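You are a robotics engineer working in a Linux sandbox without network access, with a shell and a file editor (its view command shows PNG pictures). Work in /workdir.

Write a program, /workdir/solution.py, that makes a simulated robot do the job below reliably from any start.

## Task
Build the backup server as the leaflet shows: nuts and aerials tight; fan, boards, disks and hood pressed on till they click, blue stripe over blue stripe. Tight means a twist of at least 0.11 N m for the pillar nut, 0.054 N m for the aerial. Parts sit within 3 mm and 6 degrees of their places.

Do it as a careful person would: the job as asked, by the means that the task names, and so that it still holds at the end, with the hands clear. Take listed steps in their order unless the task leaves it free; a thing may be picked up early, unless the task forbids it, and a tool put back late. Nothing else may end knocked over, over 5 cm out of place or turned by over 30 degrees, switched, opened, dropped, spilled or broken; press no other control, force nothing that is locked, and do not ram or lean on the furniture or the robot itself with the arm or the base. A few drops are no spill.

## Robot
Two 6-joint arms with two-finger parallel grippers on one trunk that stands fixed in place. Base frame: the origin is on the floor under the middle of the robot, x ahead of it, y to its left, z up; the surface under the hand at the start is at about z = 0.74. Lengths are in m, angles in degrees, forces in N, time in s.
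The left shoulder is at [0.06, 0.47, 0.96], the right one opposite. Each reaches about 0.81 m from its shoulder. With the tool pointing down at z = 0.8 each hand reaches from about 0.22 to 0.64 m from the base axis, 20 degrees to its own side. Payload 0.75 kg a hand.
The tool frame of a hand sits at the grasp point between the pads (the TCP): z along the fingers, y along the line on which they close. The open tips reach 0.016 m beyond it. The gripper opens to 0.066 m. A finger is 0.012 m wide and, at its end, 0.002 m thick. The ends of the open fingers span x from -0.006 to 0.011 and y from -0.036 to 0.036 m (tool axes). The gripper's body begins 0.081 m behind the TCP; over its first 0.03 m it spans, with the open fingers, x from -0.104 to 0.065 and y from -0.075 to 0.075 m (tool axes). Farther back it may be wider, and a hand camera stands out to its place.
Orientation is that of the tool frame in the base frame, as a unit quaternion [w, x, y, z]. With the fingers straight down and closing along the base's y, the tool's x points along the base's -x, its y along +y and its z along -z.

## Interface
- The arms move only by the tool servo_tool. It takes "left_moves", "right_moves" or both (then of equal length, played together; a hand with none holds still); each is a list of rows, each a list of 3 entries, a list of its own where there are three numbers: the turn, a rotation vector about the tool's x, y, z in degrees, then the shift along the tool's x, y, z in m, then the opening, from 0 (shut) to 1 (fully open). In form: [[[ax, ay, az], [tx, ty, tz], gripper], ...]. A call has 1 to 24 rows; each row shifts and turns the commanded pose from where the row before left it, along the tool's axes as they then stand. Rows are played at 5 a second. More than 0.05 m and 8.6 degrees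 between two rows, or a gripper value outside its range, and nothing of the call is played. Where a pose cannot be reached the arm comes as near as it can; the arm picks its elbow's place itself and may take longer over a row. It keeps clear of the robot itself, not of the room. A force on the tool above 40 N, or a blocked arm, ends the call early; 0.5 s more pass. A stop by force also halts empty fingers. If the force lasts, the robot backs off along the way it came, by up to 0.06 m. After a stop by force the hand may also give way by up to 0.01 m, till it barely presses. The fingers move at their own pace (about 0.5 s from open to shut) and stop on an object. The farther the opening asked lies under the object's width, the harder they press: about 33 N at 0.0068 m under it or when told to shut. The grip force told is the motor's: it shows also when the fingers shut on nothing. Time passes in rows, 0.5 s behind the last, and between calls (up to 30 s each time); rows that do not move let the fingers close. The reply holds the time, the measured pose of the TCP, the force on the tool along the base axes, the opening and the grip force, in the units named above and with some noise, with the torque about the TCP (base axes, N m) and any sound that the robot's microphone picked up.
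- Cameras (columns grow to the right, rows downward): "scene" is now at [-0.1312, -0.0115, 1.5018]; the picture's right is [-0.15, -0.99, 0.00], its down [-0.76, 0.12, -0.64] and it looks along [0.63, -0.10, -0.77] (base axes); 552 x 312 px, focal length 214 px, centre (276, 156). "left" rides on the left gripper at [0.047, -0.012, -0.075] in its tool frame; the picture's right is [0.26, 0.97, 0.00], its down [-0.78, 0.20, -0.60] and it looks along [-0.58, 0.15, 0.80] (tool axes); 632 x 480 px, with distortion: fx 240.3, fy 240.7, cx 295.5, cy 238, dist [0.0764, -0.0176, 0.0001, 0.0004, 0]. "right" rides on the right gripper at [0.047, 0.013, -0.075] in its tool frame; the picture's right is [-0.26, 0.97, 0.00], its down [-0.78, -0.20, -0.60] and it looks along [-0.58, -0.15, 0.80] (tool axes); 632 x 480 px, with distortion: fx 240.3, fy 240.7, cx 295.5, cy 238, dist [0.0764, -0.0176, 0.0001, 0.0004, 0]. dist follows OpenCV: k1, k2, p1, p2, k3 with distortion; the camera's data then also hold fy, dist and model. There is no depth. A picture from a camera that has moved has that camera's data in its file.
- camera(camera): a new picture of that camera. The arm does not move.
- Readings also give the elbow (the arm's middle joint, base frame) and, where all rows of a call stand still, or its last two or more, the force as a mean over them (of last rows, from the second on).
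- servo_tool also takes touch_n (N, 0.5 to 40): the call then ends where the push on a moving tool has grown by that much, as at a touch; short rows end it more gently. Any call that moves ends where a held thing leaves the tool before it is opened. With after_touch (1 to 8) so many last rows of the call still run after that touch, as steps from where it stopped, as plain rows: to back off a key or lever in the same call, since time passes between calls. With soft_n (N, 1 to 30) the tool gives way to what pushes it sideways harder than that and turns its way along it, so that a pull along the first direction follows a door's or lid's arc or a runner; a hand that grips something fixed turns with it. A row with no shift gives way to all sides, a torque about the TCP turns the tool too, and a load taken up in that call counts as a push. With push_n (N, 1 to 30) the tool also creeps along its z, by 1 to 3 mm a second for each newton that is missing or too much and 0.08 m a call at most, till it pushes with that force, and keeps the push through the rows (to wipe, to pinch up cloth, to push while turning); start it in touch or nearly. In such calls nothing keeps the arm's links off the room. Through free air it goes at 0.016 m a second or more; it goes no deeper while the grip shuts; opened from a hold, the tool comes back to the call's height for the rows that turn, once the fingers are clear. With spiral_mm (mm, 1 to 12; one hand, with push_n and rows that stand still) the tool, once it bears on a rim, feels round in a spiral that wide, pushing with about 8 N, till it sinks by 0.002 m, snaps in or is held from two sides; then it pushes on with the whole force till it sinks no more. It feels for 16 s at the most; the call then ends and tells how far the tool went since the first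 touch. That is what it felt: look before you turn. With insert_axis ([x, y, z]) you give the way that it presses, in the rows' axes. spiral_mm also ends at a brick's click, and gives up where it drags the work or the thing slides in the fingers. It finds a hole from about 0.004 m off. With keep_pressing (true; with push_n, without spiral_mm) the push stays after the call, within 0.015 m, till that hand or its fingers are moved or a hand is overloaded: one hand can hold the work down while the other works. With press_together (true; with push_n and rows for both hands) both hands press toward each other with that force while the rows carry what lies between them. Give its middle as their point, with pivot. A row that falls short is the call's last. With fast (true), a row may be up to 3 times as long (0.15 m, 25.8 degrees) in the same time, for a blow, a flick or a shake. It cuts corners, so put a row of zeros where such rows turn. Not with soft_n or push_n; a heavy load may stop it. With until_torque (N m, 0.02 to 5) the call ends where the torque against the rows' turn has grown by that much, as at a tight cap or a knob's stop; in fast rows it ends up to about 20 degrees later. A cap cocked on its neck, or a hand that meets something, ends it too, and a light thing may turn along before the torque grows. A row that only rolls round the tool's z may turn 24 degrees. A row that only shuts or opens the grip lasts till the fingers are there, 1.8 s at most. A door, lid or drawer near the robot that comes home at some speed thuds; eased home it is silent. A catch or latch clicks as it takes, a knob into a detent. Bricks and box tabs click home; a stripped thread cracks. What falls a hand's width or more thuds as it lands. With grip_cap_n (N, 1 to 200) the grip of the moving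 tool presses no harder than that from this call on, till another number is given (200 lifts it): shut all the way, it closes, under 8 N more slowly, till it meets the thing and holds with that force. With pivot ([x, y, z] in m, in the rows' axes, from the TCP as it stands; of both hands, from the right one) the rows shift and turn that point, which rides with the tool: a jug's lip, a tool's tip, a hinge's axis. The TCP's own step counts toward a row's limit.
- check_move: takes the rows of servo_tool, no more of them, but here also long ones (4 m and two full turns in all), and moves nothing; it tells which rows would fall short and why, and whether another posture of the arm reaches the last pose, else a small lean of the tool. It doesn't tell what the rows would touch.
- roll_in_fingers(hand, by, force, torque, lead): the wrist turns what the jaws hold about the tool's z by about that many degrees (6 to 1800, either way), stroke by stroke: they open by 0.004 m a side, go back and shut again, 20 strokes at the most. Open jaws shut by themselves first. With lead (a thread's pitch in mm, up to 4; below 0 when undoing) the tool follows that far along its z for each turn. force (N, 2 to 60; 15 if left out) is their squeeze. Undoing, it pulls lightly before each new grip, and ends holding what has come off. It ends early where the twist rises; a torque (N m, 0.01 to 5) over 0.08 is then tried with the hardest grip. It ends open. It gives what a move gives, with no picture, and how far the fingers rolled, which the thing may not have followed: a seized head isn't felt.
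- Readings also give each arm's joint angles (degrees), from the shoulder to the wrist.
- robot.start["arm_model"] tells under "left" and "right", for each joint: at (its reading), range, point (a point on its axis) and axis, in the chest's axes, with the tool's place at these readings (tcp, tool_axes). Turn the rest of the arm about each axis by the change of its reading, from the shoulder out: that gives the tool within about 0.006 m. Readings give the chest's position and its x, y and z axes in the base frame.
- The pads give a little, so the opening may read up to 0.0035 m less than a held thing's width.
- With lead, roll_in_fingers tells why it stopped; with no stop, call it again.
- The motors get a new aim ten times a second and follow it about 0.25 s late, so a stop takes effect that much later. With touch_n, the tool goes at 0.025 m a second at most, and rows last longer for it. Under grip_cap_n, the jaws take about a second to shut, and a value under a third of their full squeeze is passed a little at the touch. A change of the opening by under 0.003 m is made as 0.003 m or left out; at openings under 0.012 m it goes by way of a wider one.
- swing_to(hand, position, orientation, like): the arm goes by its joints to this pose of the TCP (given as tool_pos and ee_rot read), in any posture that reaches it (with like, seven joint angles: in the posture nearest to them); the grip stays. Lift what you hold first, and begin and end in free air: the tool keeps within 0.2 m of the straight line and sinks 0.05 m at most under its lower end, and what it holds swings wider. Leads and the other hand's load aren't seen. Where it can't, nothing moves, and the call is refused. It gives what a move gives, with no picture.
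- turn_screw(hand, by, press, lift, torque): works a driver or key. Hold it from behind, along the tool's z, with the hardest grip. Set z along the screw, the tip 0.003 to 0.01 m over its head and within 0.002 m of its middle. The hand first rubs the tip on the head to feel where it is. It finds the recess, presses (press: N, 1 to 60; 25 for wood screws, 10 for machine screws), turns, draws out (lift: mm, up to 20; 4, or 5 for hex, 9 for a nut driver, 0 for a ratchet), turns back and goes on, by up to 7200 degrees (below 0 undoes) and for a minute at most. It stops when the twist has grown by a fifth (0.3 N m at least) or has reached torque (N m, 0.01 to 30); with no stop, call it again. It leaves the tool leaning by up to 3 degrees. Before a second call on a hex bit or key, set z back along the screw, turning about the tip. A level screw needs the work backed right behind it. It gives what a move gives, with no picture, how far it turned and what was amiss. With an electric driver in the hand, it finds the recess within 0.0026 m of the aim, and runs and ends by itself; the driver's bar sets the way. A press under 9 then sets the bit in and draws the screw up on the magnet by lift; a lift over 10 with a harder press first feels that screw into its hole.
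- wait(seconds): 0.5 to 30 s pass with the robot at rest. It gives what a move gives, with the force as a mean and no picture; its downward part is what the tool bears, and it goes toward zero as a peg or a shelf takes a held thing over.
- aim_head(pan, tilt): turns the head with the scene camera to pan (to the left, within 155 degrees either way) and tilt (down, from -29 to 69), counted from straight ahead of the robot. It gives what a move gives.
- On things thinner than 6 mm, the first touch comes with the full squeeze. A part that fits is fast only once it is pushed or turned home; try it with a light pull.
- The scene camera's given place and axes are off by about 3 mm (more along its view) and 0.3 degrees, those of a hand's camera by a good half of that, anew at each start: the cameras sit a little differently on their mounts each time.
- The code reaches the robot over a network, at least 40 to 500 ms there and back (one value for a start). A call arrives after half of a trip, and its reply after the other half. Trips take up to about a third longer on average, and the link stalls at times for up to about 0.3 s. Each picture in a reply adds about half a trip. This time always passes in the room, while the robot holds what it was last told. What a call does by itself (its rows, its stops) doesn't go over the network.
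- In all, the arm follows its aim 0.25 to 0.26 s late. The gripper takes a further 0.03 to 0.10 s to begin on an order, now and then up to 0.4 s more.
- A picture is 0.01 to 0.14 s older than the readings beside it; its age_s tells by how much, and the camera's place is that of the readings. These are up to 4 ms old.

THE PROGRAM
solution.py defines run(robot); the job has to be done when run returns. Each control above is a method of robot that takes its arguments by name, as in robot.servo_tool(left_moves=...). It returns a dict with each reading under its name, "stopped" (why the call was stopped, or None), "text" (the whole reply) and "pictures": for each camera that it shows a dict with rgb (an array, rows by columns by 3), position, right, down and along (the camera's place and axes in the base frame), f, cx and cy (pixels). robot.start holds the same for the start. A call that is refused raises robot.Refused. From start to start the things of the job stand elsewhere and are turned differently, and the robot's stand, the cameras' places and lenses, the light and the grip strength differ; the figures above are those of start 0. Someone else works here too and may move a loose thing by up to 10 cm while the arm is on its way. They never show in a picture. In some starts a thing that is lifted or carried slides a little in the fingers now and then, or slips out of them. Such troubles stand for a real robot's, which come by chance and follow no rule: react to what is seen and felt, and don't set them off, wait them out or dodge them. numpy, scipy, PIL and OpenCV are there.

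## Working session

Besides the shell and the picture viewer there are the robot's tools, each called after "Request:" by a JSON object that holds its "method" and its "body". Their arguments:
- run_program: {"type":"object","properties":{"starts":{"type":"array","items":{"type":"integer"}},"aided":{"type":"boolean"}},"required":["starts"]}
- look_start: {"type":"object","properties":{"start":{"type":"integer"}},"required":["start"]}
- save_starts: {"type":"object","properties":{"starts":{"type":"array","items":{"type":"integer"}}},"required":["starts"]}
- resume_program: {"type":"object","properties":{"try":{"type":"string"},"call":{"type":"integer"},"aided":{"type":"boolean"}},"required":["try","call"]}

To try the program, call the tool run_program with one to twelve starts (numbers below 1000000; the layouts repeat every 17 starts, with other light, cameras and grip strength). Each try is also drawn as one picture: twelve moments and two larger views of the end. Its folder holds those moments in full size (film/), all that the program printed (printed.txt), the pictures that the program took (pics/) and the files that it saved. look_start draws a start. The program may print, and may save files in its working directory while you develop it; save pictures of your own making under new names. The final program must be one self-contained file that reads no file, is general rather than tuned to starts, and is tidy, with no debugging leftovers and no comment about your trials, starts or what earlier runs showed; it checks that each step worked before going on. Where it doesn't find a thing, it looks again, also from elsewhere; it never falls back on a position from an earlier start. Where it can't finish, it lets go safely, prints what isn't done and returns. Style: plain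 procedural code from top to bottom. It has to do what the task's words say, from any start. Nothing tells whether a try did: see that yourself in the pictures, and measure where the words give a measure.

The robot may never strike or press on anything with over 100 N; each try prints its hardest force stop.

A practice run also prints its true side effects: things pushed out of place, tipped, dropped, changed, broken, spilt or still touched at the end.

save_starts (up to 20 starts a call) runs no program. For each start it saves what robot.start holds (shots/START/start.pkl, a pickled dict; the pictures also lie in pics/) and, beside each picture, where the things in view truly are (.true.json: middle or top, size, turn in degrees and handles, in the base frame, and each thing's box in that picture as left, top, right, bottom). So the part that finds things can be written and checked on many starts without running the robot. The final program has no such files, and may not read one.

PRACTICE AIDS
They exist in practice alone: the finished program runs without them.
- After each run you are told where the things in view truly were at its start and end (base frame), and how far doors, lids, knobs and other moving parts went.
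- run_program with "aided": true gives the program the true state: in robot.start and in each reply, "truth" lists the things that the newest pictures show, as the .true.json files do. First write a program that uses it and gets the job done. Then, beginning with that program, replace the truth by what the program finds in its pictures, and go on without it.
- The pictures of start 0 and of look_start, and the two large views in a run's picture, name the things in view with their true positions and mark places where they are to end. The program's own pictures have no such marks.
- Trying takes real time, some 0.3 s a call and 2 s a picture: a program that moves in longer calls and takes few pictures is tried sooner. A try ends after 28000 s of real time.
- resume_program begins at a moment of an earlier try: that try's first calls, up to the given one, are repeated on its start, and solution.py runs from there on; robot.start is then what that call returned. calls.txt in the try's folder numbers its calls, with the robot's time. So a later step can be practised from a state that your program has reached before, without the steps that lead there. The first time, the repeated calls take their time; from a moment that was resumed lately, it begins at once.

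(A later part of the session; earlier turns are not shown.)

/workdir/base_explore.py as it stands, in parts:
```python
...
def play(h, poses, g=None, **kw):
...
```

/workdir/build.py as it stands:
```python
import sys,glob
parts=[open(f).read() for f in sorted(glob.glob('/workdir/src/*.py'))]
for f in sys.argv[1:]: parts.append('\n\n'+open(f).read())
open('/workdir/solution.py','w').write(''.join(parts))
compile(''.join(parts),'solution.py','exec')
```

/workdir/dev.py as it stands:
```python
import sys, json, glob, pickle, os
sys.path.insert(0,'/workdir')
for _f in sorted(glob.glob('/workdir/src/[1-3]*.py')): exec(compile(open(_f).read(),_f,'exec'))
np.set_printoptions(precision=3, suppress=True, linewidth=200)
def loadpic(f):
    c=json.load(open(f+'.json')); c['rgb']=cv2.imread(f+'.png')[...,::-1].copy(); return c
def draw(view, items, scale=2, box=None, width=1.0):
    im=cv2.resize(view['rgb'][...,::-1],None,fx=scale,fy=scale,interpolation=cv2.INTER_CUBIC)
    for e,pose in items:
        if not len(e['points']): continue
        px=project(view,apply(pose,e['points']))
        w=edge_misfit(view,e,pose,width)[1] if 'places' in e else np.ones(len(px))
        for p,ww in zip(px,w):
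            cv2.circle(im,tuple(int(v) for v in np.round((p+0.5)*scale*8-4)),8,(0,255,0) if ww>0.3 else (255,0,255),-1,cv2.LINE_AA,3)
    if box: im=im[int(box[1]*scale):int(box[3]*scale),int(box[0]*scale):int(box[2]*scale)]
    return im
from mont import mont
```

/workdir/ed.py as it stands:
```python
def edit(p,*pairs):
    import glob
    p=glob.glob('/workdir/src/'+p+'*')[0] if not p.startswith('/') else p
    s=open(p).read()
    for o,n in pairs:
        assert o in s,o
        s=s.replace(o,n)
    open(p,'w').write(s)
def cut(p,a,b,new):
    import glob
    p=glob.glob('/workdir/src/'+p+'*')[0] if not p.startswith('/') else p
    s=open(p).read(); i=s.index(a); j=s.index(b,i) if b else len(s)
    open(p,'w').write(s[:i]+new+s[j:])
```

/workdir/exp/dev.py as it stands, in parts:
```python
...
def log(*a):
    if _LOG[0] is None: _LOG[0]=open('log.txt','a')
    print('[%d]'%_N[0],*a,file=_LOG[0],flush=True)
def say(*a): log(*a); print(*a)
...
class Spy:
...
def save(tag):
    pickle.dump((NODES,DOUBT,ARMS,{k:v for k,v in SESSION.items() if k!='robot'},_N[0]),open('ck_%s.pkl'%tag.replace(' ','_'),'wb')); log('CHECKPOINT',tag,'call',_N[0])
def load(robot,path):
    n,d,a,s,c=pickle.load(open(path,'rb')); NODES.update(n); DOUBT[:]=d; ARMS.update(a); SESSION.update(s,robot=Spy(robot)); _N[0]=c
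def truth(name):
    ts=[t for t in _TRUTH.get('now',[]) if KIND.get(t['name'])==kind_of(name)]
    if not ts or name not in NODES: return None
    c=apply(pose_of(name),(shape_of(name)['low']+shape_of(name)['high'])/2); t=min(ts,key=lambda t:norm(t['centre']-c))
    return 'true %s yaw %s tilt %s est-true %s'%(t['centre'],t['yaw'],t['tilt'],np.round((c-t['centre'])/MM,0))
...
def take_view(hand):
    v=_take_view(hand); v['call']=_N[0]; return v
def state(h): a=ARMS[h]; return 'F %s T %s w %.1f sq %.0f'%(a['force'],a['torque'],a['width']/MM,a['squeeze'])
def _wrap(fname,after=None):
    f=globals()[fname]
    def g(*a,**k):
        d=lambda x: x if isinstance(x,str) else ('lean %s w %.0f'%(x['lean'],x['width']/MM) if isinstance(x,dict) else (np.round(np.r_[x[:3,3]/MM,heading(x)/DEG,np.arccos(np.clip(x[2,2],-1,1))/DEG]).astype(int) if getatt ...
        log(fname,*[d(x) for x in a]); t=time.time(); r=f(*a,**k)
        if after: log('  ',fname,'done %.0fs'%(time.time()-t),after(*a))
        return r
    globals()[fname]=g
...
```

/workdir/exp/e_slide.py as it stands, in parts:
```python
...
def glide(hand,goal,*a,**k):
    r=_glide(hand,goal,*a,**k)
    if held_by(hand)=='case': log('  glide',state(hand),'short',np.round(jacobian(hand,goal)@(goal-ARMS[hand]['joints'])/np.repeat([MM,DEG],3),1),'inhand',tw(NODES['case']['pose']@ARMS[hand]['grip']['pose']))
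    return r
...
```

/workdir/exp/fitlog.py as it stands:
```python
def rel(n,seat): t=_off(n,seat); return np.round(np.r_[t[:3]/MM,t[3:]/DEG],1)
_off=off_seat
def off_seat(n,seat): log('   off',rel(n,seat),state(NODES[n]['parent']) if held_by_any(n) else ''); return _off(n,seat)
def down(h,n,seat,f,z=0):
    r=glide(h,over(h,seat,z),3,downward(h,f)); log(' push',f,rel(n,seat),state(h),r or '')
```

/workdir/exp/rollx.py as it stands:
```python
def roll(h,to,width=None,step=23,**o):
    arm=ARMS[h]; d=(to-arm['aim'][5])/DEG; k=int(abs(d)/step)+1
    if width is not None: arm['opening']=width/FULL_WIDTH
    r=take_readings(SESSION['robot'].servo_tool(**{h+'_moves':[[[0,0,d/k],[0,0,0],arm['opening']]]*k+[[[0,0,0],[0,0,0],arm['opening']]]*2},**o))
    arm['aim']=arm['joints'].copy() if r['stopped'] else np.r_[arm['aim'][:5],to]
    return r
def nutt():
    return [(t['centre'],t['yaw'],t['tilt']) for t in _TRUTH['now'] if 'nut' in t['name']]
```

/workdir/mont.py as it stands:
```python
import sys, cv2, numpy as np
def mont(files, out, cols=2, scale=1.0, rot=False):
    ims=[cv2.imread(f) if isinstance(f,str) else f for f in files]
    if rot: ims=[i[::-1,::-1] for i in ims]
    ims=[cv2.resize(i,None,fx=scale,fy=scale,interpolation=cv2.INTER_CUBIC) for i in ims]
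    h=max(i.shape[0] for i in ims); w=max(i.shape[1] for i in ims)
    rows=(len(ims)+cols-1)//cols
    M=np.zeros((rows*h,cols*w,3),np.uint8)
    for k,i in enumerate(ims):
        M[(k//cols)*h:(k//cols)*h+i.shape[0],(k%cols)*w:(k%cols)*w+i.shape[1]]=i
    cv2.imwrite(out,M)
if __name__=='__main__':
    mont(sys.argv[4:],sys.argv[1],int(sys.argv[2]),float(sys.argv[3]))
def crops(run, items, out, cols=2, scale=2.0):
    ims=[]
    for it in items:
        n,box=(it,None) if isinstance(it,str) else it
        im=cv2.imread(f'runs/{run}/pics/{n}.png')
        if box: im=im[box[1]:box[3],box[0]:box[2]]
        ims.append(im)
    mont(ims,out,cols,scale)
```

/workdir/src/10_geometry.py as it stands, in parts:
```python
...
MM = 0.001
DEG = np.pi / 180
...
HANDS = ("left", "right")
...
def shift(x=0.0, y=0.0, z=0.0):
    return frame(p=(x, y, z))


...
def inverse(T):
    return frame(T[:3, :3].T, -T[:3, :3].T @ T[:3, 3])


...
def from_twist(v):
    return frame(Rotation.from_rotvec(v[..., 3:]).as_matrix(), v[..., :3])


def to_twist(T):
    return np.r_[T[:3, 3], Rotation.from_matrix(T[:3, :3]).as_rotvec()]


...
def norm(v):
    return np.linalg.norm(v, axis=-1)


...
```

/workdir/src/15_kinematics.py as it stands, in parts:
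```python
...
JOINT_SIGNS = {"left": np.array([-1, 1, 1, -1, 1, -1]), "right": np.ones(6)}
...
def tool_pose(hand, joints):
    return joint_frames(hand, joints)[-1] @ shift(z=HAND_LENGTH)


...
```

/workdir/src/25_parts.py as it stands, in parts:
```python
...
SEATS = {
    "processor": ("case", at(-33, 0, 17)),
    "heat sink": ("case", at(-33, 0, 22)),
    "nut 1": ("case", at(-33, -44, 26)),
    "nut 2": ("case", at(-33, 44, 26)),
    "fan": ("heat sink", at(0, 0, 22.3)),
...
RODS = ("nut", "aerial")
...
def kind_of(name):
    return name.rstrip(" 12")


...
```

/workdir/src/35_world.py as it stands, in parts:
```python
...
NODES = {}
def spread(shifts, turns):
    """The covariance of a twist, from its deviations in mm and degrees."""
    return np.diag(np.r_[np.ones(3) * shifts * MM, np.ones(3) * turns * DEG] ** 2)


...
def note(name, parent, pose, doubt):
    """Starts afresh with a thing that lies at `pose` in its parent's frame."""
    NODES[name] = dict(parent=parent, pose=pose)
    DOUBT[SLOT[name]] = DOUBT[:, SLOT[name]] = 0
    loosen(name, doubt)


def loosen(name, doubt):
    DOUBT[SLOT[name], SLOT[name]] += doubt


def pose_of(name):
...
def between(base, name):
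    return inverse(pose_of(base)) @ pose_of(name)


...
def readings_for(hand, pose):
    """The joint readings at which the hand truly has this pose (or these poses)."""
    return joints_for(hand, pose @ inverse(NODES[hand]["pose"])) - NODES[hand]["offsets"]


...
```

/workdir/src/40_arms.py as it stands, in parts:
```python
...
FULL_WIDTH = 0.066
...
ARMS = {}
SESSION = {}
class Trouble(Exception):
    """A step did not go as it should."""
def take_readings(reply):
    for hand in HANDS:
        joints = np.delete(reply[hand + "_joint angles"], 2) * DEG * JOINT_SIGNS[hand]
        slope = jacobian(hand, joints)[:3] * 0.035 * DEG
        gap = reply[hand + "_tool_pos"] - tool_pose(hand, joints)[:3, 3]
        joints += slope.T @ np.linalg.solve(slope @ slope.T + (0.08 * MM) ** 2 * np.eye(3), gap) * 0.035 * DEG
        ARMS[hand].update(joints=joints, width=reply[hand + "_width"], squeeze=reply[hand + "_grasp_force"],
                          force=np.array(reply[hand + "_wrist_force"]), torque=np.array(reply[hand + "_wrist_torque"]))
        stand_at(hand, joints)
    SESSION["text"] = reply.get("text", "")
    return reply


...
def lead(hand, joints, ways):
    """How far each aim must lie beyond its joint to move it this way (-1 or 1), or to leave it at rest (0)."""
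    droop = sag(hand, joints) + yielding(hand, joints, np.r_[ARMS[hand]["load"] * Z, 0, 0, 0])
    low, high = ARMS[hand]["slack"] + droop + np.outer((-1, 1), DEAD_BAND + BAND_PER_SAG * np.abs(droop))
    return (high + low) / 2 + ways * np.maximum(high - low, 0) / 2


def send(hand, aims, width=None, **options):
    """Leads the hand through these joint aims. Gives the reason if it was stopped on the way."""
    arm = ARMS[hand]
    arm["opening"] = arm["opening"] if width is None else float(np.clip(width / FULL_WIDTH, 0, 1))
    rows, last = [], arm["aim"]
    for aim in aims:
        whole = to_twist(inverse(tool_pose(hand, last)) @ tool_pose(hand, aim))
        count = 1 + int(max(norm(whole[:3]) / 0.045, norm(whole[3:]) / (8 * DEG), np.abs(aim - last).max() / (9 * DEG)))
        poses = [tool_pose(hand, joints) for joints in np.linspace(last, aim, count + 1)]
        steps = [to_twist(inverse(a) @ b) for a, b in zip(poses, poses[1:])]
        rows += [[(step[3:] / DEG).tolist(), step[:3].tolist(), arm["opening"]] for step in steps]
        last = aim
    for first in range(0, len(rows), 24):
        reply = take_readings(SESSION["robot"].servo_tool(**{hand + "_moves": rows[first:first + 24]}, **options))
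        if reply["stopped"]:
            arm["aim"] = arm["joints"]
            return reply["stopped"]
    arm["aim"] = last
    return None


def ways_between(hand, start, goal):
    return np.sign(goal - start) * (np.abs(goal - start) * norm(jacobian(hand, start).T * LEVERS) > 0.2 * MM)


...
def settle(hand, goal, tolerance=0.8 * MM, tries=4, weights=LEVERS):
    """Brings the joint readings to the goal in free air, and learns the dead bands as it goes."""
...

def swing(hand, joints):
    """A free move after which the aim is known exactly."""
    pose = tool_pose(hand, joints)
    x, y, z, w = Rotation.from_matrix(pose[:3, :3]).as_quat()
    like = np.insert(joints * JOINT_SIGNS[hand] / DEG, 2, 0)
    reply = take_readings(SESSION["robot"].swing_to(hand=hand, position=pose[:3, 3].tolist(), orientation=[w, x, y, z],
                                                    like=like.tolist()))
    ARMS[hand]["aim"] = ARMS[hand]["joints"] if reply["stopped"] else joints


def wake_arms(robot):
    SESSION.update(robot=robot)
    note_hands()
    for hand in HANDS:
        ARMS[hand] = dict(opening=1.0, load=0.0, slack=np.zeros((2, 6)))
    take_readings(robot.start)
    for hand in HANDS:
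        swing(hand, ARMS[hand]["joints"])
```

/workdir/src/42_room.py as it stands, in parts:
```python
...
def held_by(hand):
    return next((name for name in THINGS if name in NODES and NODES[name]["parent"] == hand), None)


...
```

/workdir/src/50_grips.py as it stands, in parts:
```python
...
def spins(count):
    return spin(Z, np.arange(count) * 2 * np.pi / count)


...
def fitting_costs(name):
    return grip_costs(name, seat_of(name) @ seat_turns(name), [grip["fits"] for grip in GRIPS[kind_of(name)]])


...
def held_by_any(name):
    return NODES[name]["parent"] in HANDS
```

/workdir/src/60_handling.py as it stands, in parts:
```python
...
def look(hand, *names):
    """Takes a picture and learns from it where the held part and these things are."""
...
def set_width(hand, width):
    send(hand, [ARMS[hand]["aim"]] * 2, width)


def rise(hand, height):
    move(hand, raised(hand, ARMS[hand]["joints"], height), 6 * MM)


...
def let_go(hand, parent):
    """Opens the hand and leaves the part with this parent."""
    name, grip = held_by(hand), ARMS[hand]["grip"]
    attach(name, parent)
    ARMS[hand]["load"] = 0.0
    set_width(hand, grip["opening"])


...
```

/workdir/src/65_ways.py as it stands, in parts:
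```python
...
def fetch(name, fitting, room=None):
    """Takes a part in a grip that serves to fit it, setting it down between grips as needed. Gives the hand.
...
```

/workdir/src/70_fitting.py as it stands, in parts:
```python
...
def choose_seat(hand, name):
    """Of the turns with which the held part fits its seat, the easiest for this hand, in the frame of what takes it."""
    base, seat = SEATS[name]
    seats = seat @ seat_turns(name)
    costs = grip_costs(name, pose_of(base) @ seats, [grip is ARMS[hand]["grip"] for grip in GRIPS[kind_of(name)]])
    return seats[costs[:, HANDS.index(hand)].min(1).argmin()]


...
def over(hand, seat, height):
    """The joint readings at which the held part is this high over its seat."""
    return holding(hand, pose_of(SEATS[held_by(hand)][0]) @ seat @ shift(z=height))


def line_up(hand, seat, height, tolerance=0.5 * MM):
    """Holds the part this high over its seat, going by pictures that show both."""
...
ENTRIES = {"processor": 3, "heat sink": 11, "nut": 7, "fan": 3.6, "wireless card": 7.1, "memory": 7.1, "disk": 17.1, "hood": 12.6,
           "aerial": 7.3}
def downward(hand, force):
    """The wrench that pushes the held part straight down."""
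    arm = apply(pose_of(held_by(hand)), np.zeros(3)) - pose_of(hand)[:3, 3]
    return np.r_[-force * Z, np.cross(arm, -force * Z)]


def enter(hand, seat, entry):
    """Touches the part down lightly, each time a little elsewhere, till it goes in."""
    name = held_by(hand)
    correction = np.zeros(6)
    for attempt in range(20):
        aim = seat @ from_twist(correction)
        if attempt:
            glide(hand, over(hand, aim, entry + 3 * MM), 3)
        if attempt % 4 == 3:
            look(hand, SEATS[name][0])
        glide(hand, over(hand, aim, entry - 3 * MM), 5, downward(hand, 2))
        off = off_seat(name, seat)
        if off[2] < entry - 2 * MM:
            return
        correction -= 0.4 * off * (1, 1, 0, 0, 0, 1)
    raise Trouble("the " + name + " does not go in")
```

```bash
cd /workdir; cat runs/031_start11/log.txt
```

```text
[341] free [-0.07 -0.03 -0.05 -0.09] [0.5 0.5 0.5 0.5] [0.  0.1 0.1 0.1]
[348] 6 [-0.14 -0.1  -0.07 -0.08] [0.9 0.9 0.8 0.8] [4.1 4.  4.  3.9] [([0.369, 0.086, 0.783], 94.0, 0), ([0.237, 0.202, 0.747], -156.0, 83)]
[354] 6 [-0.13 -0.11 -0.09 -0.07] [0.7 0.7 0.7 0.6] [3.8 3.8 3.6 3.6] [([0.369, 0.086, 0.783], 94.0, 0), ([0.237, 0.202, 0.747], -156.0, 83)]
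[361] 10 [-0.09 -0.09 -0.14 -0.07] [0.8 0.7 0.7 0.7] [8.9 8.7 8.9 8.4] [([0.369, 0.085, 0.783], 93.0, 0)]
[367] 10 [-0.19 -0.16 -0.12 -0.1 ] [0.8 0.8 0.8 0.8] [8.5 8.5 8.  8. ] [([0.369, 0.085, 0.783], 93.0, 0)]
[374] 14 [-0.12 -0.13 -0.15 -0.11] [1.3 1.2 1.2 1.2] [13.1 12.8 13.2 12.7] [([0.369, 0.085, 0.783], 92.0, 0)]
[380] 14 [-0.17 -0.14 -0.15 -0.13] [1.  0.9 0.9 0.9] [12.6 12.7 12.1 13. ] [([0.369, 0.085, 0.783], 92.0, 0)]
[387] 18 [-0.11 -0.14 -0.08 -0.08] [0.8 0.7 0.7 0.7] [17.2 16.1 16.4 15.8] [([0.369, 0.085, 0.783], 91.0, 0)]
[393] 18 [-0.12 -0.11 -0.1  -0.14] [1.1 1.  1.  1. ] [16.9 16.4 16.2 16.4] [([0.369, 0.085, 0.783], 91.0, 0)]
[400] 24 [-0.16 -0.14 -0.1  -0.09] [0.9 0.8 0.8 0.7] [19.8 20.3 20.  20.4] [([0.369, 0.085, 0.783], 89.0, 0)]
[406] 24 [-0.13 -0.12 -0.13 -0.09] [0.9 0.9 0.8 0.8] [19.6 19.9 19.7 20. ] [([0.369, 0.085, 0.783], 88.0, 0), ([0.237, 0.202, 0.747], -156.0, 83)]
[413] 30 [-0.18 -0.11 -0.1  -0.11] [1.  0.9 0.8 0.8] [32.5 33.2 33.  32.8] [([0.369, 0.085, 0.783], 80.0, 0), ([0.237, 0.202, 0.747], -156.0, 83)]
[419] 30 [-0.21 -0.15 -0.1  -0.14] [0.9 0.8 0.7 0.7] [33.  33.1 33.5 33.3] [([0.369, 0.085, 0.783], 78.0, 0)]
[426] 200 [-0.21 -0.14 -0.14 -0.16] [1.1 0.9 0.9 0.9] [32.7 32.5 33.3 33. ] [([0.369, 0.086, 0.783], 77.0, 0)]
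[432] 200 [-0.11 -0.07 -0.1  -0.1 ] [0.8 0.8 0.8 0.7] [32.8 32.8 32.9 33.2] [([0.367, 0.088, 0.783], 78.0, 0)]
```

```bash
cd /workdir; cat > exp/e_nut3.py <<'E'
def run(robot):
    load(robot,'/workdir/runs/030_start11/ck_stroke8.pkl'); n='nut 1'; h='left'; a=ARMS[h]
    for cap,us in ((10,(0.04,0.07,0.1,0.14)),(18,(0.07,0.1,0.14,0.18)),(200,(0.1,0.14,0.18,0.22,0.26,0.3,0.4))):
        for u in us:
            set_width(h,0.024); send(h,[np.r_[a['aim'][:5],0]]); glide(h,a['joints'],1)
            send(h,[a['aim']]*6,0.0,grip_cap_n=cap); j0=a['joints'][5]
            r=roll(h,a['aim'][5]+40*DEG,step=2.5,until_torque=u); s=state(h); take_view(h); log(cap,u,'turned %.1f'%((a['joints'][5]-j0)/DEG),r['stopped'],s,nutt()[:1])
    log(r['text'])
E
python3 build.py exp/dev.py exp/fitlog.py exp/rollx.py exp/e_nut3.py
```

```text
(no output)
```

Request:
{"method": "resume_program", "body": {"try": "030_start11", "call": 334, "aided": true}}

```text
start 11: the program ran to its end; ended at 904 s after 90 calls; force stops 0; side effects: none; picture: runs/032_start11/film.png
truly, at the start (base frame, m): server case middle [0.526, 0.024, 0.757], turned -92.0 degrees; processor middle [0.3, -0.076, 0.764], turned -87.0 degrees; heat sink middle [0.3, 0.107, 0.753], turned -88.0 degrees; pillar nut middle [0.272, 0.22, 0.747], turned 148.0 degrees; pillar nut middle [0.237, 0.202, 0.747], turned -156.0 degrees; cooling fan middle [0.311, -0.007, 0.746], turned -86.0 degrees; memory module middle [0.401, 0.262, 0.769], turned -79.0 degrees; memory module middle [0.41, 0.219, 0.769], turned -79.0 degrees; wireless card middle [0.344, 0.228, 0.77], turned -79.0 degrees; hard disk middle [0.516, 0.285, 0.789], turned -79.0 degrees; hard disk middle [0.525, 0.241,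 0.789], turned -79.0 degrees; server hood middle [0.48, -0.185, 0.792], turned -1.0 degrees; aerial middle [0.308, -0.213, 0.796], turned -87.0 degrees; aerial middle [0.31, -0.258, 0.796], turned -87.0 degrees; slotted holder middle [0.454, 0.25, 0.754], turned -79.0 degrees; peg holder middle [0.305, -0.163, 0.751], turned -87.0 degrees
truly, at the end (base frame, m): server case middle [0.33, 0.047, 0.757], turned 174.0 degrees; heat sink middle [0.364, 0.042, 0.775], turned -6.0 degrees; pillar nut middle [0.368, 0.087, 0.783], turned 93.0 degrees; cooling fan middle [0.425, 0.356, 0.746], turned -165.0 degrees; hard disk middle [0.516, 0.285, 0.789], turned -79.0 degrees; hard disk middle [0.525, 0.241, 0.789], turned -79.0 degrees; server hood middle [0.48, -0.185, 0.792], turned -1.0 degrees; aerial middle [0.308, -0.213, 0.796], turned -87.0 degrees; aerial middle [0.31, -0.258, 0.796], turned -87.0 degrees; slotted holder middle [0.454, 0.25, 0.754], turned -79.0 degrees; peg holder middle [0.305, -0.163, 0.751], turned -87.0 degrees; leaflet middle [0.723, 0.006, 0.873], turned -89.0 degrees; webcam middle [0.375, 0.425, 0.749], turned -6.0 degrees; usb hub middle [0.505, 0.43, 0.748], turned 5.0 degrees
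truly, parts that move: brown pizza box inner wall turns from 90 (shut) to 0 (open) degrees: -0 at the start, -0 to -0 on the way, -0 at the end
```

```bash
cd /workdir; grep -v '<servo' runs/032_start11/log.txt | cut -c1-260 | head -20
```

```text
[340] 10 0.04 turned 30.2 stopped in row 15 (left hand): the torque grew by the amount asked; the commanded pose is now the measured one F [-0.6  1.2 -0.2] T [-0.03 -0.02 -0.14] w 15.2 sq 10 [([0.369, 0.086, 0.783], 93.0, 0)]
[346] 10 0.07 turned 39.3 None F [ 0.6 -1.7 -0.1] T [0.05 0.09 0.11] w 15.2 sq 10 [([0.368, 0.087, 0.783], 93.0, 0)]
[352] 10 0.1 turned 39.5 None F [ 0.3 -0.2 -0.1] T [-0.01  0.06  0.08] w 0.4 sq 0 [([0.368, 0.087, 0.783], 93.0, 0)]
[358] 10 0.14 turned 39.7 None F [ 3.2 -2.8 -1.9] T [ 0.   -0.02  0.05] w 0.0 sq 26 [([0.368, 0.087, 0.783], 93.0, 0)]
[364] 18 0.07 turned 39.8 None F [ 1.  -1.7 -2. ] T [-0.02 -0.07  0.08] w 0.0 sq 19 [([0.368, 0.087, 0.783], 93.0, 0)]
[370] 18 0.1 turned 40.0 None F [ 0.5 -0.6 -1.3] T [-0.02 -0.06  0.05] w 0.0 sq 19 [([0.368, 0.087, 0.783], 93.0, 0)]
[376] 18 0.14 turned 39.7 None F [ 0.4  0.1 -1. ] T [-0.02 -0.07  0.04] w 0.0 sq 26 [([0.368, 0.087, 0.783], 93.0, 0)]
[382] 18 0.18 turned 39.6 None F [ 2.9 -3.7 -2.1] T [ 0.01 -0.04  0.07] w 0.0 sq 19 [([0.368, 0.087, 0.783], 93.0, 0)]
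[388] 200 0.1 turned 39.3 None F [ 1.2 -2.  -2.3] T [-0.06  0.02  0.06] w 0.0 sq 26 [([0.368, 0.087, 0.783], 93.0, 0)]
[394] 200 0.14 turned 39.6 None F [ 0.3 -0.8 -2.4] T [ 0.   -0.06  0.02] w 0.0 sq 26 [([0.368, 0.087, 0.783], 93.0, 0)]
[400] 200 0.18 turned 39.6 None F [ 4.  -4.9 -1.4] T [0.11 0.   0.08] w 0.0 sq 26 [([0.368, 0.087, 0.783], 93.0, 0)]
[406] 200 0.22 turned 39.4 None F [ 2.3 -2.8 -0.8] T [ 0.07 -0.01  0.03] w 0.0 sq 26 [([0.368, 0.087, 0.783], 93.0, 0)]
[412] 200 0.26 turned 39.3 None F [ 0.9 -2.7 -1. ] T [-0.03  0.07  0.1 ] w 0.0 sq 26 [([0.368, 0.087, 0.783], 93.0, 0)]
[418] 200 0.3 turned 39.2 None F [ 0.1  0.8 -2.5] T [-0.11  0.02  0.06] w 0.0 sq 26 [([0.368, 0.087, 0.783], 93.0, 0)]
[424] 200 0.4 turned 39.7 None F [-0.2  0.1 -1.5] T [-0.03 -0.01  0.07] w 0.0 sq 26 [([0.368, 0.087, 0.783], 93.0, 0)]
[424] clock: 903.3
left_tool_pos: [0.3992, 0.0425, 0.9359]
left_ee_rot: [0.12, 0.718, 0.685, 0.017]
left_wrist_force: [-0.2, 0.1, -1.5]
left_mean force: [-0.13, 0.3, -1.69]
```

```bash
cd /workdir; cat > exp/e_nut3.py <<'E'
def st(t,h='left'):
    a=ARMS[h]; log(t,'pos',tool_pose(h,a['joints'])[:3,3]/MM,'aimpos',tool_pose(h,a['aim'])[:3,3]/MM,'lag',(a['aim']-a['joints'])/DEG,state(h))
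def run(robot):
    load(robot,'/workdir/runs/030_start11/ck_stroke8.pkl'); n='nut 1'; h='left'; a=ARMS[h]
    log(lead(h,a['joints'],0)/DEG,a['slack']/DEG)
    for cap,u in ((10,0.04),(10,0.07),(10,0.07)):
            set_width(h,0.024); st('open'); send(h,[np.r_[a['aim'][:5],0]]); st('back'); glide(h,a['joints'],1); st('relax')
            send(h,[a['aim']]*6,0.0,grip_cap_n=cap); j0=a['joints'][5]; st('shut')
            r=roll(h,a['aim'][5]+40*DEG,step=2.5,until_torque=u); st('rolled')
E
python3 build.py exp/dev.py exp/fitlog.py exp/rollx.py exp/e_nut3.py
```

```text
(no output)
```

Request:
{"method": "resume_program", "body": {"try": "030_start11", "call": 334, "aided": true}}

```text
start 11: the program ran to its end; ended at 725 s after 15 calls; force stops 0; side effects: none; picture: runs/033_start11/film.png
truly, at the start (base frame, m): server case middle [0.526, 0.024, 0.757], turned -92.0 degrees; processor middle [0.3, -0.076, 0.764], turned -87.0 degrees; heat sink middle [0.3, 0.107, 0.753], turned -88.0 degrees; pillar nut middle [0.272, 0.22, 0.747], turned 148.0 degrees; pillar nut middle [0.237, 0.202, 0.747], turned -156.0 degrees; cooling fan middle [0.311, -0.007, 0.746], turned -86.0 degrees; memory module middle [0.401, 0.262, 0.769], turned -79.0 degrees; memory module middle [0.41, 0.219, 0.769], turned -79.0 degrees; wireless card middle [0.344, 0.228, 0.77], turned -79.0 degrees; hard disk middle [0.516, 0.285, 0.789], turned -79.0 degrees; hard disk middle [0.525, 0.241, 0.789], turned -79.0 degrees; server hood middle [0.48, -0.185, 0.792], turned -1.0 degrees; aerial middle [0.308, -0.213, 0.796], turned -87.0 degrees; aerial middle [0.31, -0.258, 0.796], turned -87.0 degrees; slotted holder middle [0.454, 0.25, 0.754], turned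 -79.0 degrees; peg holder middle [0.305, -0.163, 0.751], turned -87.0 degrees
truly, at the end (base frame, m): server case middle [0.331, 0.046, 0.757], turned 173.0 degrees; heat sink middle [0.364, 0.041, 0.775], turned -7.0 degrees; pillar nut middle [0.369, 0.086, 0.783], turned 93.0 degrees; cooling fan middle [0.425, 0.356, 0.746], turned -165.0 degrees; memory module middle [0.401, 0.262, 0.769], turned -79.0 degrees; memory module middle [0.41, 0.219, 0.769], turned -79.0 degrees; wireless card middle [0.344, 0.228, 0.77], turned -79.0 degrees; hard disk middle [0.516, 0.285, 0.789], turned -79.0 degrees; hard disk middle [0.525, 0.241, 0.789], turned -79.0 degrees; server hood middle [0.48, -0.185, 0.792], turned -1.0 degrees; aerial middle [0.308, -0.213, 0.796], turned -87.0 degrees; aerial middle [0.31, -0.258, 0.796], turned -87.0 degrees; slotted holder middle [0.454, 0.25, 0.754], turned -79.0 degrees; peg holder middle [0.305, -0.163, 0.751], turned -87.0 degrees; leaflet middle [0.723, 0.006, 0.873], turned -89.0 degrees; webcam middle [0.375, 0.425, 0.749], turned -6.0 degrees
```

```bash
cd /workdir; cat runs/033_start11/log.txt | cut -c1-260 | head -30
```

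```text
[334] [-0.03 -1.39 -0.67 -0.07  0.11  0.08] [[ 0.01 -0.24 -0.3  -0.16  0.16 -0.1 ]
 [-0.07 -0.24 -0.   -0.03  0.02  0.25]]
[335] open pos [371.89  85.08 798.11] aimpos [375.69  80.62 809.86] lag [ 0.09 -1.04 -0.62 -0.17  0.18  0.7 ] F [-0.8 -1.7 -0.7] T [0.   0.05 0.09] w 24.1 sq 0
[336] back pos [371.77  85.61 798.13] aimpos [375.69  80.62 809.86] lag [ 0.1  -1.05 -0.59 -0.27  0.01 -0.1 ] F [ 1.5 -1.5 -0.6] T [ 0.06  0.02 -0.05] w 24.1 sq 0
[337] relax pos [371.06  86.06 798.84] aimpos [375.85  79.48 813.23] lag [ 0.01 -1.39 -0.53 -0.06 -0.36  0.18] F [-1.8  2.3 -1.6] T [-0.09 -0.02  0.02] w 24.1 sq 0
[338] shut pos [370.93  85.58 799.1 ] aimpos [375.85  79.48 813.23] lag [ 0.01 -1.37 -0.51  0.04 -0.33  0.18] F [0.3 0.4 0.1] T [ 0.05 -0.02 -0.02] w 14.8 sq 10
[339]    <servo_tool> stopped in row 6 (left hand): the torque grew by the amount asked; the commanded pose is now the measured one []
[339] rolled pos [371.31  85.11 799.21] aimpos [371.31  85.11 799.21] lag [0. 0. 0. 0. 0. 0.] F [ 0.   0.8 -0.2] T [-0.03  0.06 -0.11] w 15.2 sq 10
[340] open pos [371.31  85.11 799.21] aimpos [371.31  85.11 799.21] lag [0.  0.  0.  0.  0.  0.4] F [ 0.5 -0.9 -0.1] T [ 0.    0.04 -0.06] w 24.1 sq 0
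[341] back pos [371.23  85.28 799.19] aimpos [371.31  85.11 799.21] lag [-0.    0.01 -0.02 -0.   -0.02  0.1 ] F [-1.3  1.4 -0.3] T [-0.01  0.   -0.11] w 24.1 sq 0
[342] relax pos [372.69  83.33 804.85] aimpos [375.27  79.18 814.29] lag [-0.03 -0.75 -0.64 -0.07  0.26  0.58] F [ 2.1 -4.1 -3. ] T [ 0.08  0.07 -0.06] w 24.1 sq 0
[343] shut pos [372.68  83.21 805.22] aimpos [375.27  79.18 814.29] lag [-0.05 -0.71 -0.63  0.02  0.25  0.58] F [ 2.  -0.9 -0.7] T [-0.01 -0.02  0.03] w 15.2 sq 8
[344] rolled pos [370.6   81.43 806.42] aimpos [375.27  79.18 814.29] lag [ 0.19 -0.62 -0.54  0.23  0.05  0.78] F [-0.9 -1.   0.9] T [ 0.03 -0.01  0.06] w 15.2 sq 8
[345] open pos [371.51  81.69 806.78] aimpos [375.27  79.18 814.29] lag [ 0.16 -0.57 -0.55  0.02  0.12  0.78] F [ 0.  -1.7 -2.2] T [0.04 0.09 0.  ] w 24.1 sq 0
[346] back pos [372.68  80.73 808.31] aimpos [375.27  79.18 814.29] lag [ 0.16 -0.58 -0.2  -0.08 -0.04  0.4 ] F [ 0.6 -1.  -1.4] T [ 0.05  0.08 -0.04] w 24.1 sq 0
[347] relax pos [374.67  78.64 812.72] aimpos [376.58  74.77 823.65] lag [-0.03 -1.31  0.12 -0.17 -0.49  0.78] F [ 0.6  0.6 -3.6] T [-0.01  0.   -0.06] w 24.1 sq 0
[348] shut pos [375.18  76.33 815.41] aimpos [376.58  74.77 823.65] lag [-0.02 -1.    0.12  0.13 -0.1   0.78] F [ 3.  -3.7 -2.9] T [ 0.07  0.01 -0.06] w 0.0 sq 26
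[349] rolled pos [375.41  76.56 816.49] aimpos [376.58  74.77 823.65] lag [-0.06 -0.89  0.16  0.12 -0.24  0.98] F [ 3.1 -2.9 -1.5] T [0.07 0.02 0.08] w 0.0 sq 26
```

```bash
cd /workdir; cat > exp/e_nut3.py <<'E'
def run(robot):
    load(robot,'/workdir/runs/030_start11/ck_stroke8.pkl'); n='nut 1'; h='left'; a=ARMS[h]
    for cap,us,step in ((18,(0.05,0.07,0.09,0.12),2.5),(200,(0.08,0.11,0.14,0.17,0.2,0.25,0.3),2.5),(200,(0.14,0.17,0.2,0.25,0.3,0.4),8)):
        for u in us:
            set_width(h,0.024); send(h,[np.r_[a['aim'][:5],-1.0]]);
            send(h,[a['aim']]*6,0.0,grip_cap_n=cap); j0=a['joints'][5]
            r=roll(h,a['aim'][5]+step*20*DEG,step=step,until_torque=u); s=state(h); take_view(h); log(cap,u,step,'turned %.1f'%((a['joints'][5]-j0)/DEG),bool(r['stopped']),s,nutt()[:1],pose_of(h)[:3,3]/MM)
E
python3 build.py exp/dev.py exp/fitlog.py exp/rollx.py exp/e_nut3.py
```

```text
(no output)
```

Request:
{"method": "resume_program", "body": {"try": "030_start11", "call": 334, "aided": true}}

```text
start 11: the program ran to its end; ended at 876 s after 85 calls; force stops 0; side effects: server nut0 is still touched; picture: runs/034_start11/film.png
truly, at the start (base frame, m): server case middle [0.526, 0.024, 0.757], turned -92.0 degrees; processor middle [0.3, -0.076, 0.764], turned -87.0 degrees; heat sink middle [0.3, 0.107, 0.753], turned -88.0 degrees; pillar nut middle [0.272, 0.22, 0.747], turned 148.0 degrees; pillar nut middle [0.237, 0.202, 0.747], turned -156.0 degrees; cooling fan middle [0.311, -0.007, 0.746], turned -86.0 degrees; memory module middle [0.401, 0.262, 0.769], turned -79.0 degrees; memory module middle [0.41, 0.219, 0.769], turned -79.0 degrees; wireless card middle [0.344, 0.228, 0.77], turned -79.0 degrees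; hard disk middle [0.516, 0.285, 0.789], turned -79.0 degrees; hard disk middle [0.525, 0.241, 0.789], turned -79.0 degrees; server hood middle [0.48, -0.185, 0.792], turned -1.0 degrees; aerial middle [0.308, -0.213, 0.796], turned -87.0 degrees; aerial middle [0.31, -0.258, 0.796], turned -87.0 degrees; slotted holder middle [0.454, 0.25, 0.754], turned -79.0 degrees; peg holder middle [0.305, -0.163, 0.751], turned -87.0 degrees
truly, at the end (base frame, m): server case middle [0.33, 0.046, 0.757], turned 173.0 degrees; heat sink middle [0.364, 0.041, 0.775], turned -7.0 degrees; pillar nut middle [0.368, 0.086, 0.783], turned 65.0 degrees; pillar nut middle [0.237, 0.202, 0.747], turned -156.0 degrees; cooling fan middle [0.425, 0.356, 0.746], turned -165.0 degrees; hard disk middle [0.516, 0.285, 0.789], turned -79.0 degrees; server hood middle [0.48, -0.185, 0.792], turned -1.0 degrees; aerial middle [0.308, -0.213, 0.796], turned -87.0 degrees; aerial middle [0.31, -0.258, 0.796], turned -87.0 degrees; slotted holder middle [0.454, 0.25, 0.754], turned -79.0 degrees; peg holder middle [0.305, -0.163, 0.751], turned -87.0 degrees; webcam middle [0.375, 0.425, 0.749], turned -6.0 degrees; leaflet middle [0.723, 0.006, 0.873], turned -89.0 degrees; usb hub middle [0.505, 0.43, 0.748], turned 5.0 degrees; brown pizza box inner wall middle [0.435, 0.524, 0.741], turned to -0.0 degrees (shut 90.0, open 0.0)
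truly, parts that move: brown pizza box inner wall turns from 90 (shut) to 0 (open) degrees: -0 at the start, -0 to -0 on the way, -0 at the end
```

```bash
cd /workdir; grep -v 'torque grew' runs/034_start11/log.txt | cut -c1-260 | head -20
```

```text
[339] 18 0.05 2.5 turned 5.8 True F [ 0.5 -0.2 -0.1] T [-0.02  0.05 -0.12] w 14.8 sq 16 [([0.369, 0.085, 0.783], 93.0, 0)] [373.37  82.48 799.87]
[344] 18 0.07 2.5 turned 1.8 True F [ 0.3 -0.4  0.5] T [ 0.02  0.07 -0.13] w 14.8 sq 16 [([0.369, 0.085, 0.783], 94.0, 0)] [373.42  82.92 799.77]
[349] 18 0.09 2.5 turned 12.6 True F [ 0.3  0.5 -0.3] T [ 0.06  0.05 -0.11] w 15.2 sq 16 [([0.369, 0.085, 0.783], 93.0, 0)] [373.63  82.45 800.13]
[354] 18 0.12 2.5 turned 49.3 False F [ 0.8 -2.  -0.5] T [-0.07  0.04  0.09] w 14.8 sq 17 [([0.369, 0.085, 0.783], 90.0, 0)] [373.97  80.71 799.77]
[359] 200 0.08 2.5 turned 1.3 True F [-0.3  0.9 -0.3] T [-0.13  0.03 -0.19] w 14.4 sq 33 [([0.369, 0.085, 0.783], 88.0, 0)] [372.72  82.21 799.98]
[364] 200 0.11 2.5 turned 4.3 True F [-0.8  0.2 -0.2] T [-0.02  0.06 -0.15] w 14.4 sq 33 [([0.369, 0.085, 0.783], 85.0, 0)] [372.88  82.18 800.27]
[369] 200 0.14 2.5 turned 2.3 True F [-0.7  0.6 -0.3] T [-0.18  0.06 -0.17] w 14.4 sq 33 [([0.369, 0.085, 0.783], 85.0, 0)] [373.26  82.52 800.07]
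[374] 200 0.17 2.5 turned 4.5 True F [-0.6  1.1  0.1] T [-0.03  0.13 -0.22] w 14.4 sq 34 [([0.369, 0.085, 0.783], 83.0, 0)] [373.5   82.54 800.11]
[379] 200 0.2 2.5 turned 10.8 True F [ 0.4 -0.4 -0.1] T [ 0.07  0.12 -0.18] w 14.4 sq 33 [([0.369, 0.085, 0.783], 80.0, 0)] [373.5   82.55 800.34]
[384] 200 0.25 2.5 turned 48.9 False F [-0.7  1.5  0.3] T [-0.14 -0.02  0.18] w 14.4 sq 32 [([0.368, 0.086, 0.783], 76.0, 0)] [373.42  81.92 800.43]
[389] 200 0.3 2.5 turned 49.1 False F [-2.   1.3 -0.2] T [-0.1  -0.07  0.19] w 14.4 sq 33 [([0.368, 0.087, 0.783], 74.0, 0)] [373.65  81.32 800.28]
[394] 200 0.14 8 turned 15.8 True F [-0.8  1.3  0.8] T [-0.04  0.03 -0.2 ] w 14.4 sq 33 [([0.368, 0.086, 0.783], 73.0, 0)] [374.89  82.62 800.02]
[399] 200 0.17 8 turned 70.7 True F [0.  1.3 0.5] T [-0.01  0.08 -0.21] w 14.4 sq 33 [([0.368, 0.087, 0.783], 73.0, 0)] [372.54  80.02 800.06]
[404] 200 0.2 8 turned 19.6 True F [-1.5  1.7 -0.4] T [-0.1   0.03 -0.16] w 14.4 sq 33 [([0.368, 0.085, 0.783], 72.0, 0)] [372.72  82.31 799.63]
[409] 200 0.25 8 turned 159.1 False F [-1.8  1.4  0.8] T [0.02 0.01 0.21] w 14.4 sq 33 [([0.368, 0.086, 0.783], 69.0, 0)] [372.11  83.22 799.75]
[414] 200 0.3 8 turned 159.4 False F [-0.4 -0.5  4. ] T [0.06 0.01 0.17] w 14.4 sq 33 [([0.368, 0.086, 0.783], 67.0, 0)] [370.52  83.26 799.85]
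[419] 200 0.4 8 turned 159.1 False F [-1.6  0.3  2.4] T [-0.01  0.01  0.19] w 14.4 sq 33 [([0.368, 0.086, 0.783], 65.0, 0)] [371.31  83.65 799.63]
```

```bash
cd /workdir; cat > exp/e_nut3.py <<'E'
def run(robot):
    load(robot,'/workdir/runs/030_start11/ck_stroke8.pkl'); n='nut 1'; h='left'; a=ARMS[h]
    for k in range(8):
            set_width(h,0.024); roll(h,-150*DEG)
            send(h,[a['aim']]*4,0.0,grip_cap_n=200); j0=a['joints'][5]
            r=roll(h,150*DEG,step=23 if k<4 else 14); s=state(h); take_view(h); log(k,s,nutt()[:1],[(t['centre'],t['yaw']) for t in _TRUTH['now'] if 'case' in t['name']])
E
python3 build.py exp/dev.py exp/fitlog.py exp/rollx.py exp/e_nut3.py
```

```text
(no output)
```

Request:
{"method": "resume_program", "body": {"try": "030_start11", "call": 334, "aided": true}}

```text
start 11: the program ran to its end; ended at 786 s after 40 calls; force stops 0; side effects: none; picture: runs/035_start11/film.png
truly, at the start (base frame, m): server case middle [0.526, 0.024, 0.757], turned -92.0 degrees; processor middle [0.3, -0.076, 0.764], turned -87.0 degrees; heat sink middle [0.3, 0.107, 0.753], turned -88.0 degrees; pillar nut middle [0.272, 0.22, 0.747], turned 148.0 degrees; pillar nut middle [0.237, 0.202, 0.747], turned -156.0 degrees; cooling fan middle [0.311, -0.007, 0.746], turned -86.0 degrees; memory module middle [0.401, 0.262, 0.769], turned -79.0 degrees; memory module middle [0.41, 0.219, 0.769], turned -79.0 degrees; wireless card middle [0.344, 0.228, 0.77], turned -79.0 degrees; hard disk middle [0.516, 0.285, 0.789], turned -79.0 degrees; hard disk middle [0.525, 0.241, 0.789], turned -79.0 degrees; server hood middle [0.48, -0.185, 0.792], turned -1.0 degrees; aerial middle [0.308, -0.213, 0.796],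 turned -87.0 degrees; aerial middle [0.31, -0.258, 0.796], turned -87.0 degrees; slotted holder middle [0.454, 0.25, 0.754], turned -79.0 degrees; peg holder middle [0.305, -0.163, 0.751], turned -87.0 degrees
truly, at the end (base frame, m): server case middle [0.352, 0.043, 0.757], turned 167.0 degrees; heat sink middle [0.385, 0.034, 0.775], turned -14.0 degrees; pillar nut middle [0.395, 0.078, 0.783], turned 64.0 degrees; cooling fan middle [0.425, 0.356, 0.746], turned -165.0 degrees; memory module middle [0.401, 0.262, 0.769], turned -79.0 degrees; memory module middle [0.41, 0.219, 0.769], turned -79.0 degrees; wireless card middle [0.344, 0.228, 0.77], turned -79.0 degrees; hard disk middle [0.516, 0.285, 0.789], turned -79.0 degrees; hard disk middle [0.525, 0.241, 0.789], turned -79.0 degrees; server hood middle [0.48, -0.185, 0.792], turned -1.0 degrees; aerial middle [0.308, -0.213, 0.796], turned -87.0 degrees; aerial middle [0.31, -0.258, 0.796], turned -87.0 degrees; slotted holder middle [0.454, 0.25, 0.754], turned -79.0 degrees; peg holder middle [0.305, -0.163, 0.751], turned -87.0 degrees; webcam middle [0.375, 0.425, 0.749], turned -6.0 degrees; leaflet middle [0.723, 0.006, 0.873], turned -89.0 degrees
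truly, parts that move: brown pizza box inner wall turns from 90 (shut) to 0 (open) degrees: -0 at the start, -0 to -0 on the way, -0 at the end
```

```bash
cd /workdir; cat runs/035_start11/log.txt | cut -c1-260 | head -20
```

```text
[339] 0 F [ 2.  -2.5  0.3] T [ 0.04 -0.01  0.22] w 14.4 sq 33 [([0.369, 0.086, 0.783], 74.0, 0)] [([0.331, 0.046, 0.757], 173.0)]
[344] 1 F [ 3.  -1.5 -0.1] T [ 0.08 -0.1   0.18] w 14.4 sq 33 [([0.369, 0.087, 0.783], 72.0, 0)] [([0.331, 0.047, 0.757], 173.0)]
[349] 2 F [ 1.5 -1.4  0.9] T [0.   0.06 0.17] w 14.4 sq 33 [([0.37, 0.087, 0.783], 70.0, 0)] [([0.331, 0.047, 0.757], 173.0)]
[353]    <servo_tool> stopped in row 10 (left hand): the held thing left the tool; the commanded pose is now the measured one ['stopped in row 10 (left hand): the held thing left the tool; the commanded pose is now the measured one']
[354] 3 F [ 0.5 -0.1  0.5] T [ 0.    0.07 -0.08] w 0.0 sq 23 [] [([0.336, 0.041, 0.757], 168.0)]
[359] 4 F [2.1 0.8 1.6] T [-0.02  0.    0.08] w 0.0 sq 24 [([0.389, 0.08, 0.783], 65.0, 0)] [([0.347, 0.044, 0.757], 168.0)]
[364] 5 F [-1.3  2.4  0.5] T [-0.08 -0.06  0.07] w 0.0 sq 25 [([0.391, 0.072, 0.783], 63.0, 0)] [([0.348, 0.038, 0.757], 166.0)]
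[369] 6 F [-1.8  2.1  0.4] T [ 0.   -0.05  0.03] w 0.0 sq 24 [([0.393, 0.074, 0.783], 63.0, 0)] [([0.35, 0.04, 0.757], 166.0)]
[374] 7 F [-0.2 -0.9  0. ] T [ 0.03 -0.04  0.04] w 0.0 sq 23 [([0.395, 0.078, 0.783], 64.0, 0)] [([0.352, 0.043, 0.757], 167.0)]
```

```bash
cd /workdir; cat > /tmp/e.py <<'E'
from ed import *
cut('40','def send(','def ways_between','''def play(hand, rows, aim, **options):
    """Plays rows that end at these joint aims. Gives the reason if the hand was stopped on the way."""
    for first in range(0, len(rows), 24):
        reply = take_readings(SESSION["robot"].servo_tool(**{hand + "_moves": rows[first:first + 24]}, **options))
        if reply["stopped"]:
            hold_still(hand)
            return reply["stopped"]
    ARMS[hand]["aim"] = aim
    return None


def send(hand, aims, width=None, **options):
    """Leads the hand through these joint aims."""
    arm = ARMS[hand]
    arm["opening"] = arm["opening"] if width is None else float(np.clip(width / FULL_WIDTH, 0, 1))
    rows = []
    for last, aim in zip([arm["aim"]] + aims, aims):
        whole = to_twist(inverse(tool_pose(hand, last)) @ tool_pose(hand, aim))
        count = 1 + int(max(norm(whole[:3]) / 0.045, norm(whole[3:]) / (8 * DEG), np.abs(aim - last).max() / (9 * DEG)))
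        poses = [tool_pose(hand, joints) for joints in np.linspace(last, aim, count + 1)]
        steps = [to_twist(inverse(a) @ b) for a, b in zip(poses, poses[1:])]
        rows += [[(step[3:] / DEG).tolist(), step[:3].tolist(), arm["opening"]] for step in steps]
    return play(hand, rows, aims[-1], **options)


def roll(hand, angle, pace=23 * DEG, **options):
    """Turns the last joint alone to this angle, by so much in a row."""
    aim, opening = ARMS[hand]["aim"], ARMS[hand]["opening"]
    count = 1 + int(abs(angle - aim[5]) / pace)
    rows = [[[0, 0, (angle - aim[5]) / count / DEG], [0, 0, 0], opening]] * count
    return play(hand, rows, np.r_[aim[:5], angle], **options)


''')
cut('40','def swing(','def wake_arms','''def hold_still(hand):
    """Sets the aims anew to where they leave the arm at rest; a stop loses track of them."""
    aim = ARMS[hand]["joints"] + lead(hand, ARMS[hand]["joints"], 0)
    pose = tool_pose(hand, aim)
    x, y, z, w = Rotation.from_matrix(pose[:3, :3]).as_quat()
    like = np.insert(aim * JOINT_SIGNS[hand] / DEG, 2, 0)
    try:
        take_readings(SESSION["robot"].swing_to(hand=hand, position=pose[:3, 3].tolist(), orientation=[w, x, y, z], like=like.tolist()))
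    except SESSION["robot"].Refused:
        pass
    ARMS[hand]["aim"] = aim


''')
edit('40',('swing(hand, ARMS[hand]["joints"])','hold_still(hand)'),
 ('''    SESSION["text"] = reply.get("text", "")\n''','''    SESSION["heard"] += "".join(line for line in reply.get("text", "").splitlines() if "heard" in line)\n'''),
 ('SESSION.update(robot=robot)','SESSION.update(robot=robot, heard="")'))
cut('70','def enter(',None,'''def enter(hand, seat, entry):
    """Touches the part down lightly, each time a little elsewhere, till it goes in."""
    name = held_by(hand)
    correction = np.zeros(6)
    for attempt in range(20):
        aim = seat @ from_twist(correction)
        if attempt:
            glide(hand, over(hand, aim, entry + 3 * MM), 3)
        if attempt % 4 == 3:
            look(hand, SEATS[name][0])
        glide(hand, over(hand, aim, entry - 3 * MM), 5, downward(hand, 2))
        off = off_seat(name, seat)
        if off[2] < entry - 1.3 * MM:
            return
        correction -= 0.4 * off * (1, 1, 0, 0, 0, 1)
    raise Trouble("the " + name + " does not go in")


def push_down(hand, seat, force):
    """Pushes the held part straight down from where it is."""
    off = off_seat(held_by(hand), seat)
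    glide(hand, over(hand, seat @ shift(*off[:2]), max(off[2] - 4 * MM, 0)), 3, downward(hand, force))


def clicked():
    return "snap" in SESSION["heard"] or "click" in SESSION["heard"]


def press_home(hand, seat):
    name = held_by(hand)
    while off_seat(name, seat)[2] > 7 * MM and False:
        pass
    for force in (4, 4, 4, 8, 12, 16, 20, 24, 28):
        push_down(hand, seat, force)
        if clicked():
            break
    glide(hand, ARMS[hand]["joints"], 1)
    let_go(hand, SEATS[name][0])


# Squeeze (N) and telling twist (N m) for running a thread down, and for making it tight.
THREADS = {"nut": ((18, 0.07), (200, 0.12)), "aerial": ((18, 0.045), (24, 0.06))}
STROKE = 155 * DEG


def take_again(hand, name, squeeze):
    """Opens the hand, turns it back and closes it on the middle of a rod that stands on its stud."""
    base, seat = SEATS[name]
    grip = ARMS[hand]["grip"]
    set_width(hand, grip["opening"])
    roll(hand, -STROKE)
    loosen(base, spread((1, 1, 0.1), (0.1, 0.1, 1)))
    loosen(name, spread((0.01, 0.01, 0.4), 0.01))
    look(hand, base, name)
    goals = readings_for(hand, pose_of(name) @ spins(72) @ grip["pose"] @ shift(-1 * MM))
    settle(hand, goals[np.abs(goals[:, 5] + STROKE).argmin()])
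    send(hand, [ARMS[hand]["aim"]] * 2, 0, grip_cap_n=squeeze)


def screw_home(hand, seat):
    name = held_by(hand)
    base = SEATS[name][0]
    (light, met), (firm, tight) = THREADS[kind_of(name)]
    push_down(hand, seat, 1.5)
    roll(hand, STROKE, until_torque=met)
    glide(hand, ARMS[hand]["joints"], 1)
    note(name, base, seat @ shift(z=off_seat(name, seat)[2]), spread((0.1, 0.1, 0.5), 0.3))
    for _ in range(12):
        take_again(hand, name, light)
        if roll(hand, STROKE, until_torque=met):
            take_again(hand, name, firm)
            if roll(hand, -STROKE + 90 * DEG, 4 * DEG, until_torque=tight):
                roll(hand, ARMS[hand]["joints"][5] + 25 * DEG, 4 * DEG)
                break
    send(hand, [ARMS[hand]["aim"]] * 2, ARMS[hand]["grip"]["opening"], grip_cap_n=200)


def fit(name):
    hand = fetch(name, fitting_costs(name))
    seat, entry = choose_seat(hand, name), ENTRIES[kind_of(name)] * MM
    line_up(hand, seat, entry + 3 * MM)
    SESSION["heard"] = ""
    enter(hand, seat, entry)
    (screw_home if kind_of(name) in RODS else press_home)(hand, seat)
    rise(hand, 0.03)
    loosen(name, spread(1, 1))
    look(hand, SEATS[name][0], name)
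    return seat
''')
edit('70',('''    return seats[costs[:, HANDS.index(hand)].min(1).argmin()]''','''    costs = costs[:, HANDS.index(hand)].min(1)
    if kind_of(name) in RODS:
        costs += 0.3 * readings_for(hand, pose_of(base) @ seats @ ARMS[hand]["grip"]["pose"])[:, 5]
    return seats[costs.argmin()]'''))
edit('/workdir/exp/dev.py',('SESSION.update(s,robot=Spy(robot))','SESSION.update(s,robot=Spy(robot),heard="")'))
E
python3 /tmp/e.py
cat > exp/fitlog.py <<'E'
def rel(n,seat): t=_off(n,seat); return np.round(np.r_[t[:3]/MM,t[3:]/DEG],1)
_off=off_seat
def off_seat(n,seat): log('   off',rel(n,seat),state(NODES[n]['parent']) if held_by_any(n) else ''); return _off(n,seat)
def lag(h): return (ARMS[h]['aim']-ARMS[h]['joints'])/DEG
_wrap('roll',lambda h,*a:(state(h),lag(h),ARMS[h]['joints'][5]/DEG))
_wrap('take_again',lambda h,n,*a:(state(h),np.round(between(h,n)[:3,3]/MM,1),rel(n,SEATS[n][1])[:3],truth(n)))
_wrap('hold_still',lambda h:(state(h),lag(h))); _wrap('push_down',lambda h,*a:state(h)); _wrap('line_up'); _wrap('enter')
_fit=fit
def fit(n):
    seat=_fit(n); say(n,'left',rel(n,seat),truth(n)); save('done '+n)
E
cat > exp/e_fit.py <<'E'
def run(robot):
    load(robot,'/workdir/runs/025_start11/ck_done_heat_sink.pkl')
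    for n in list(SEATS)[2:]:
        fit(n)
E
python3 build.py exp/dev.py exp/fitlog.py exp/e_fit.py
```

```text
(no output)
```

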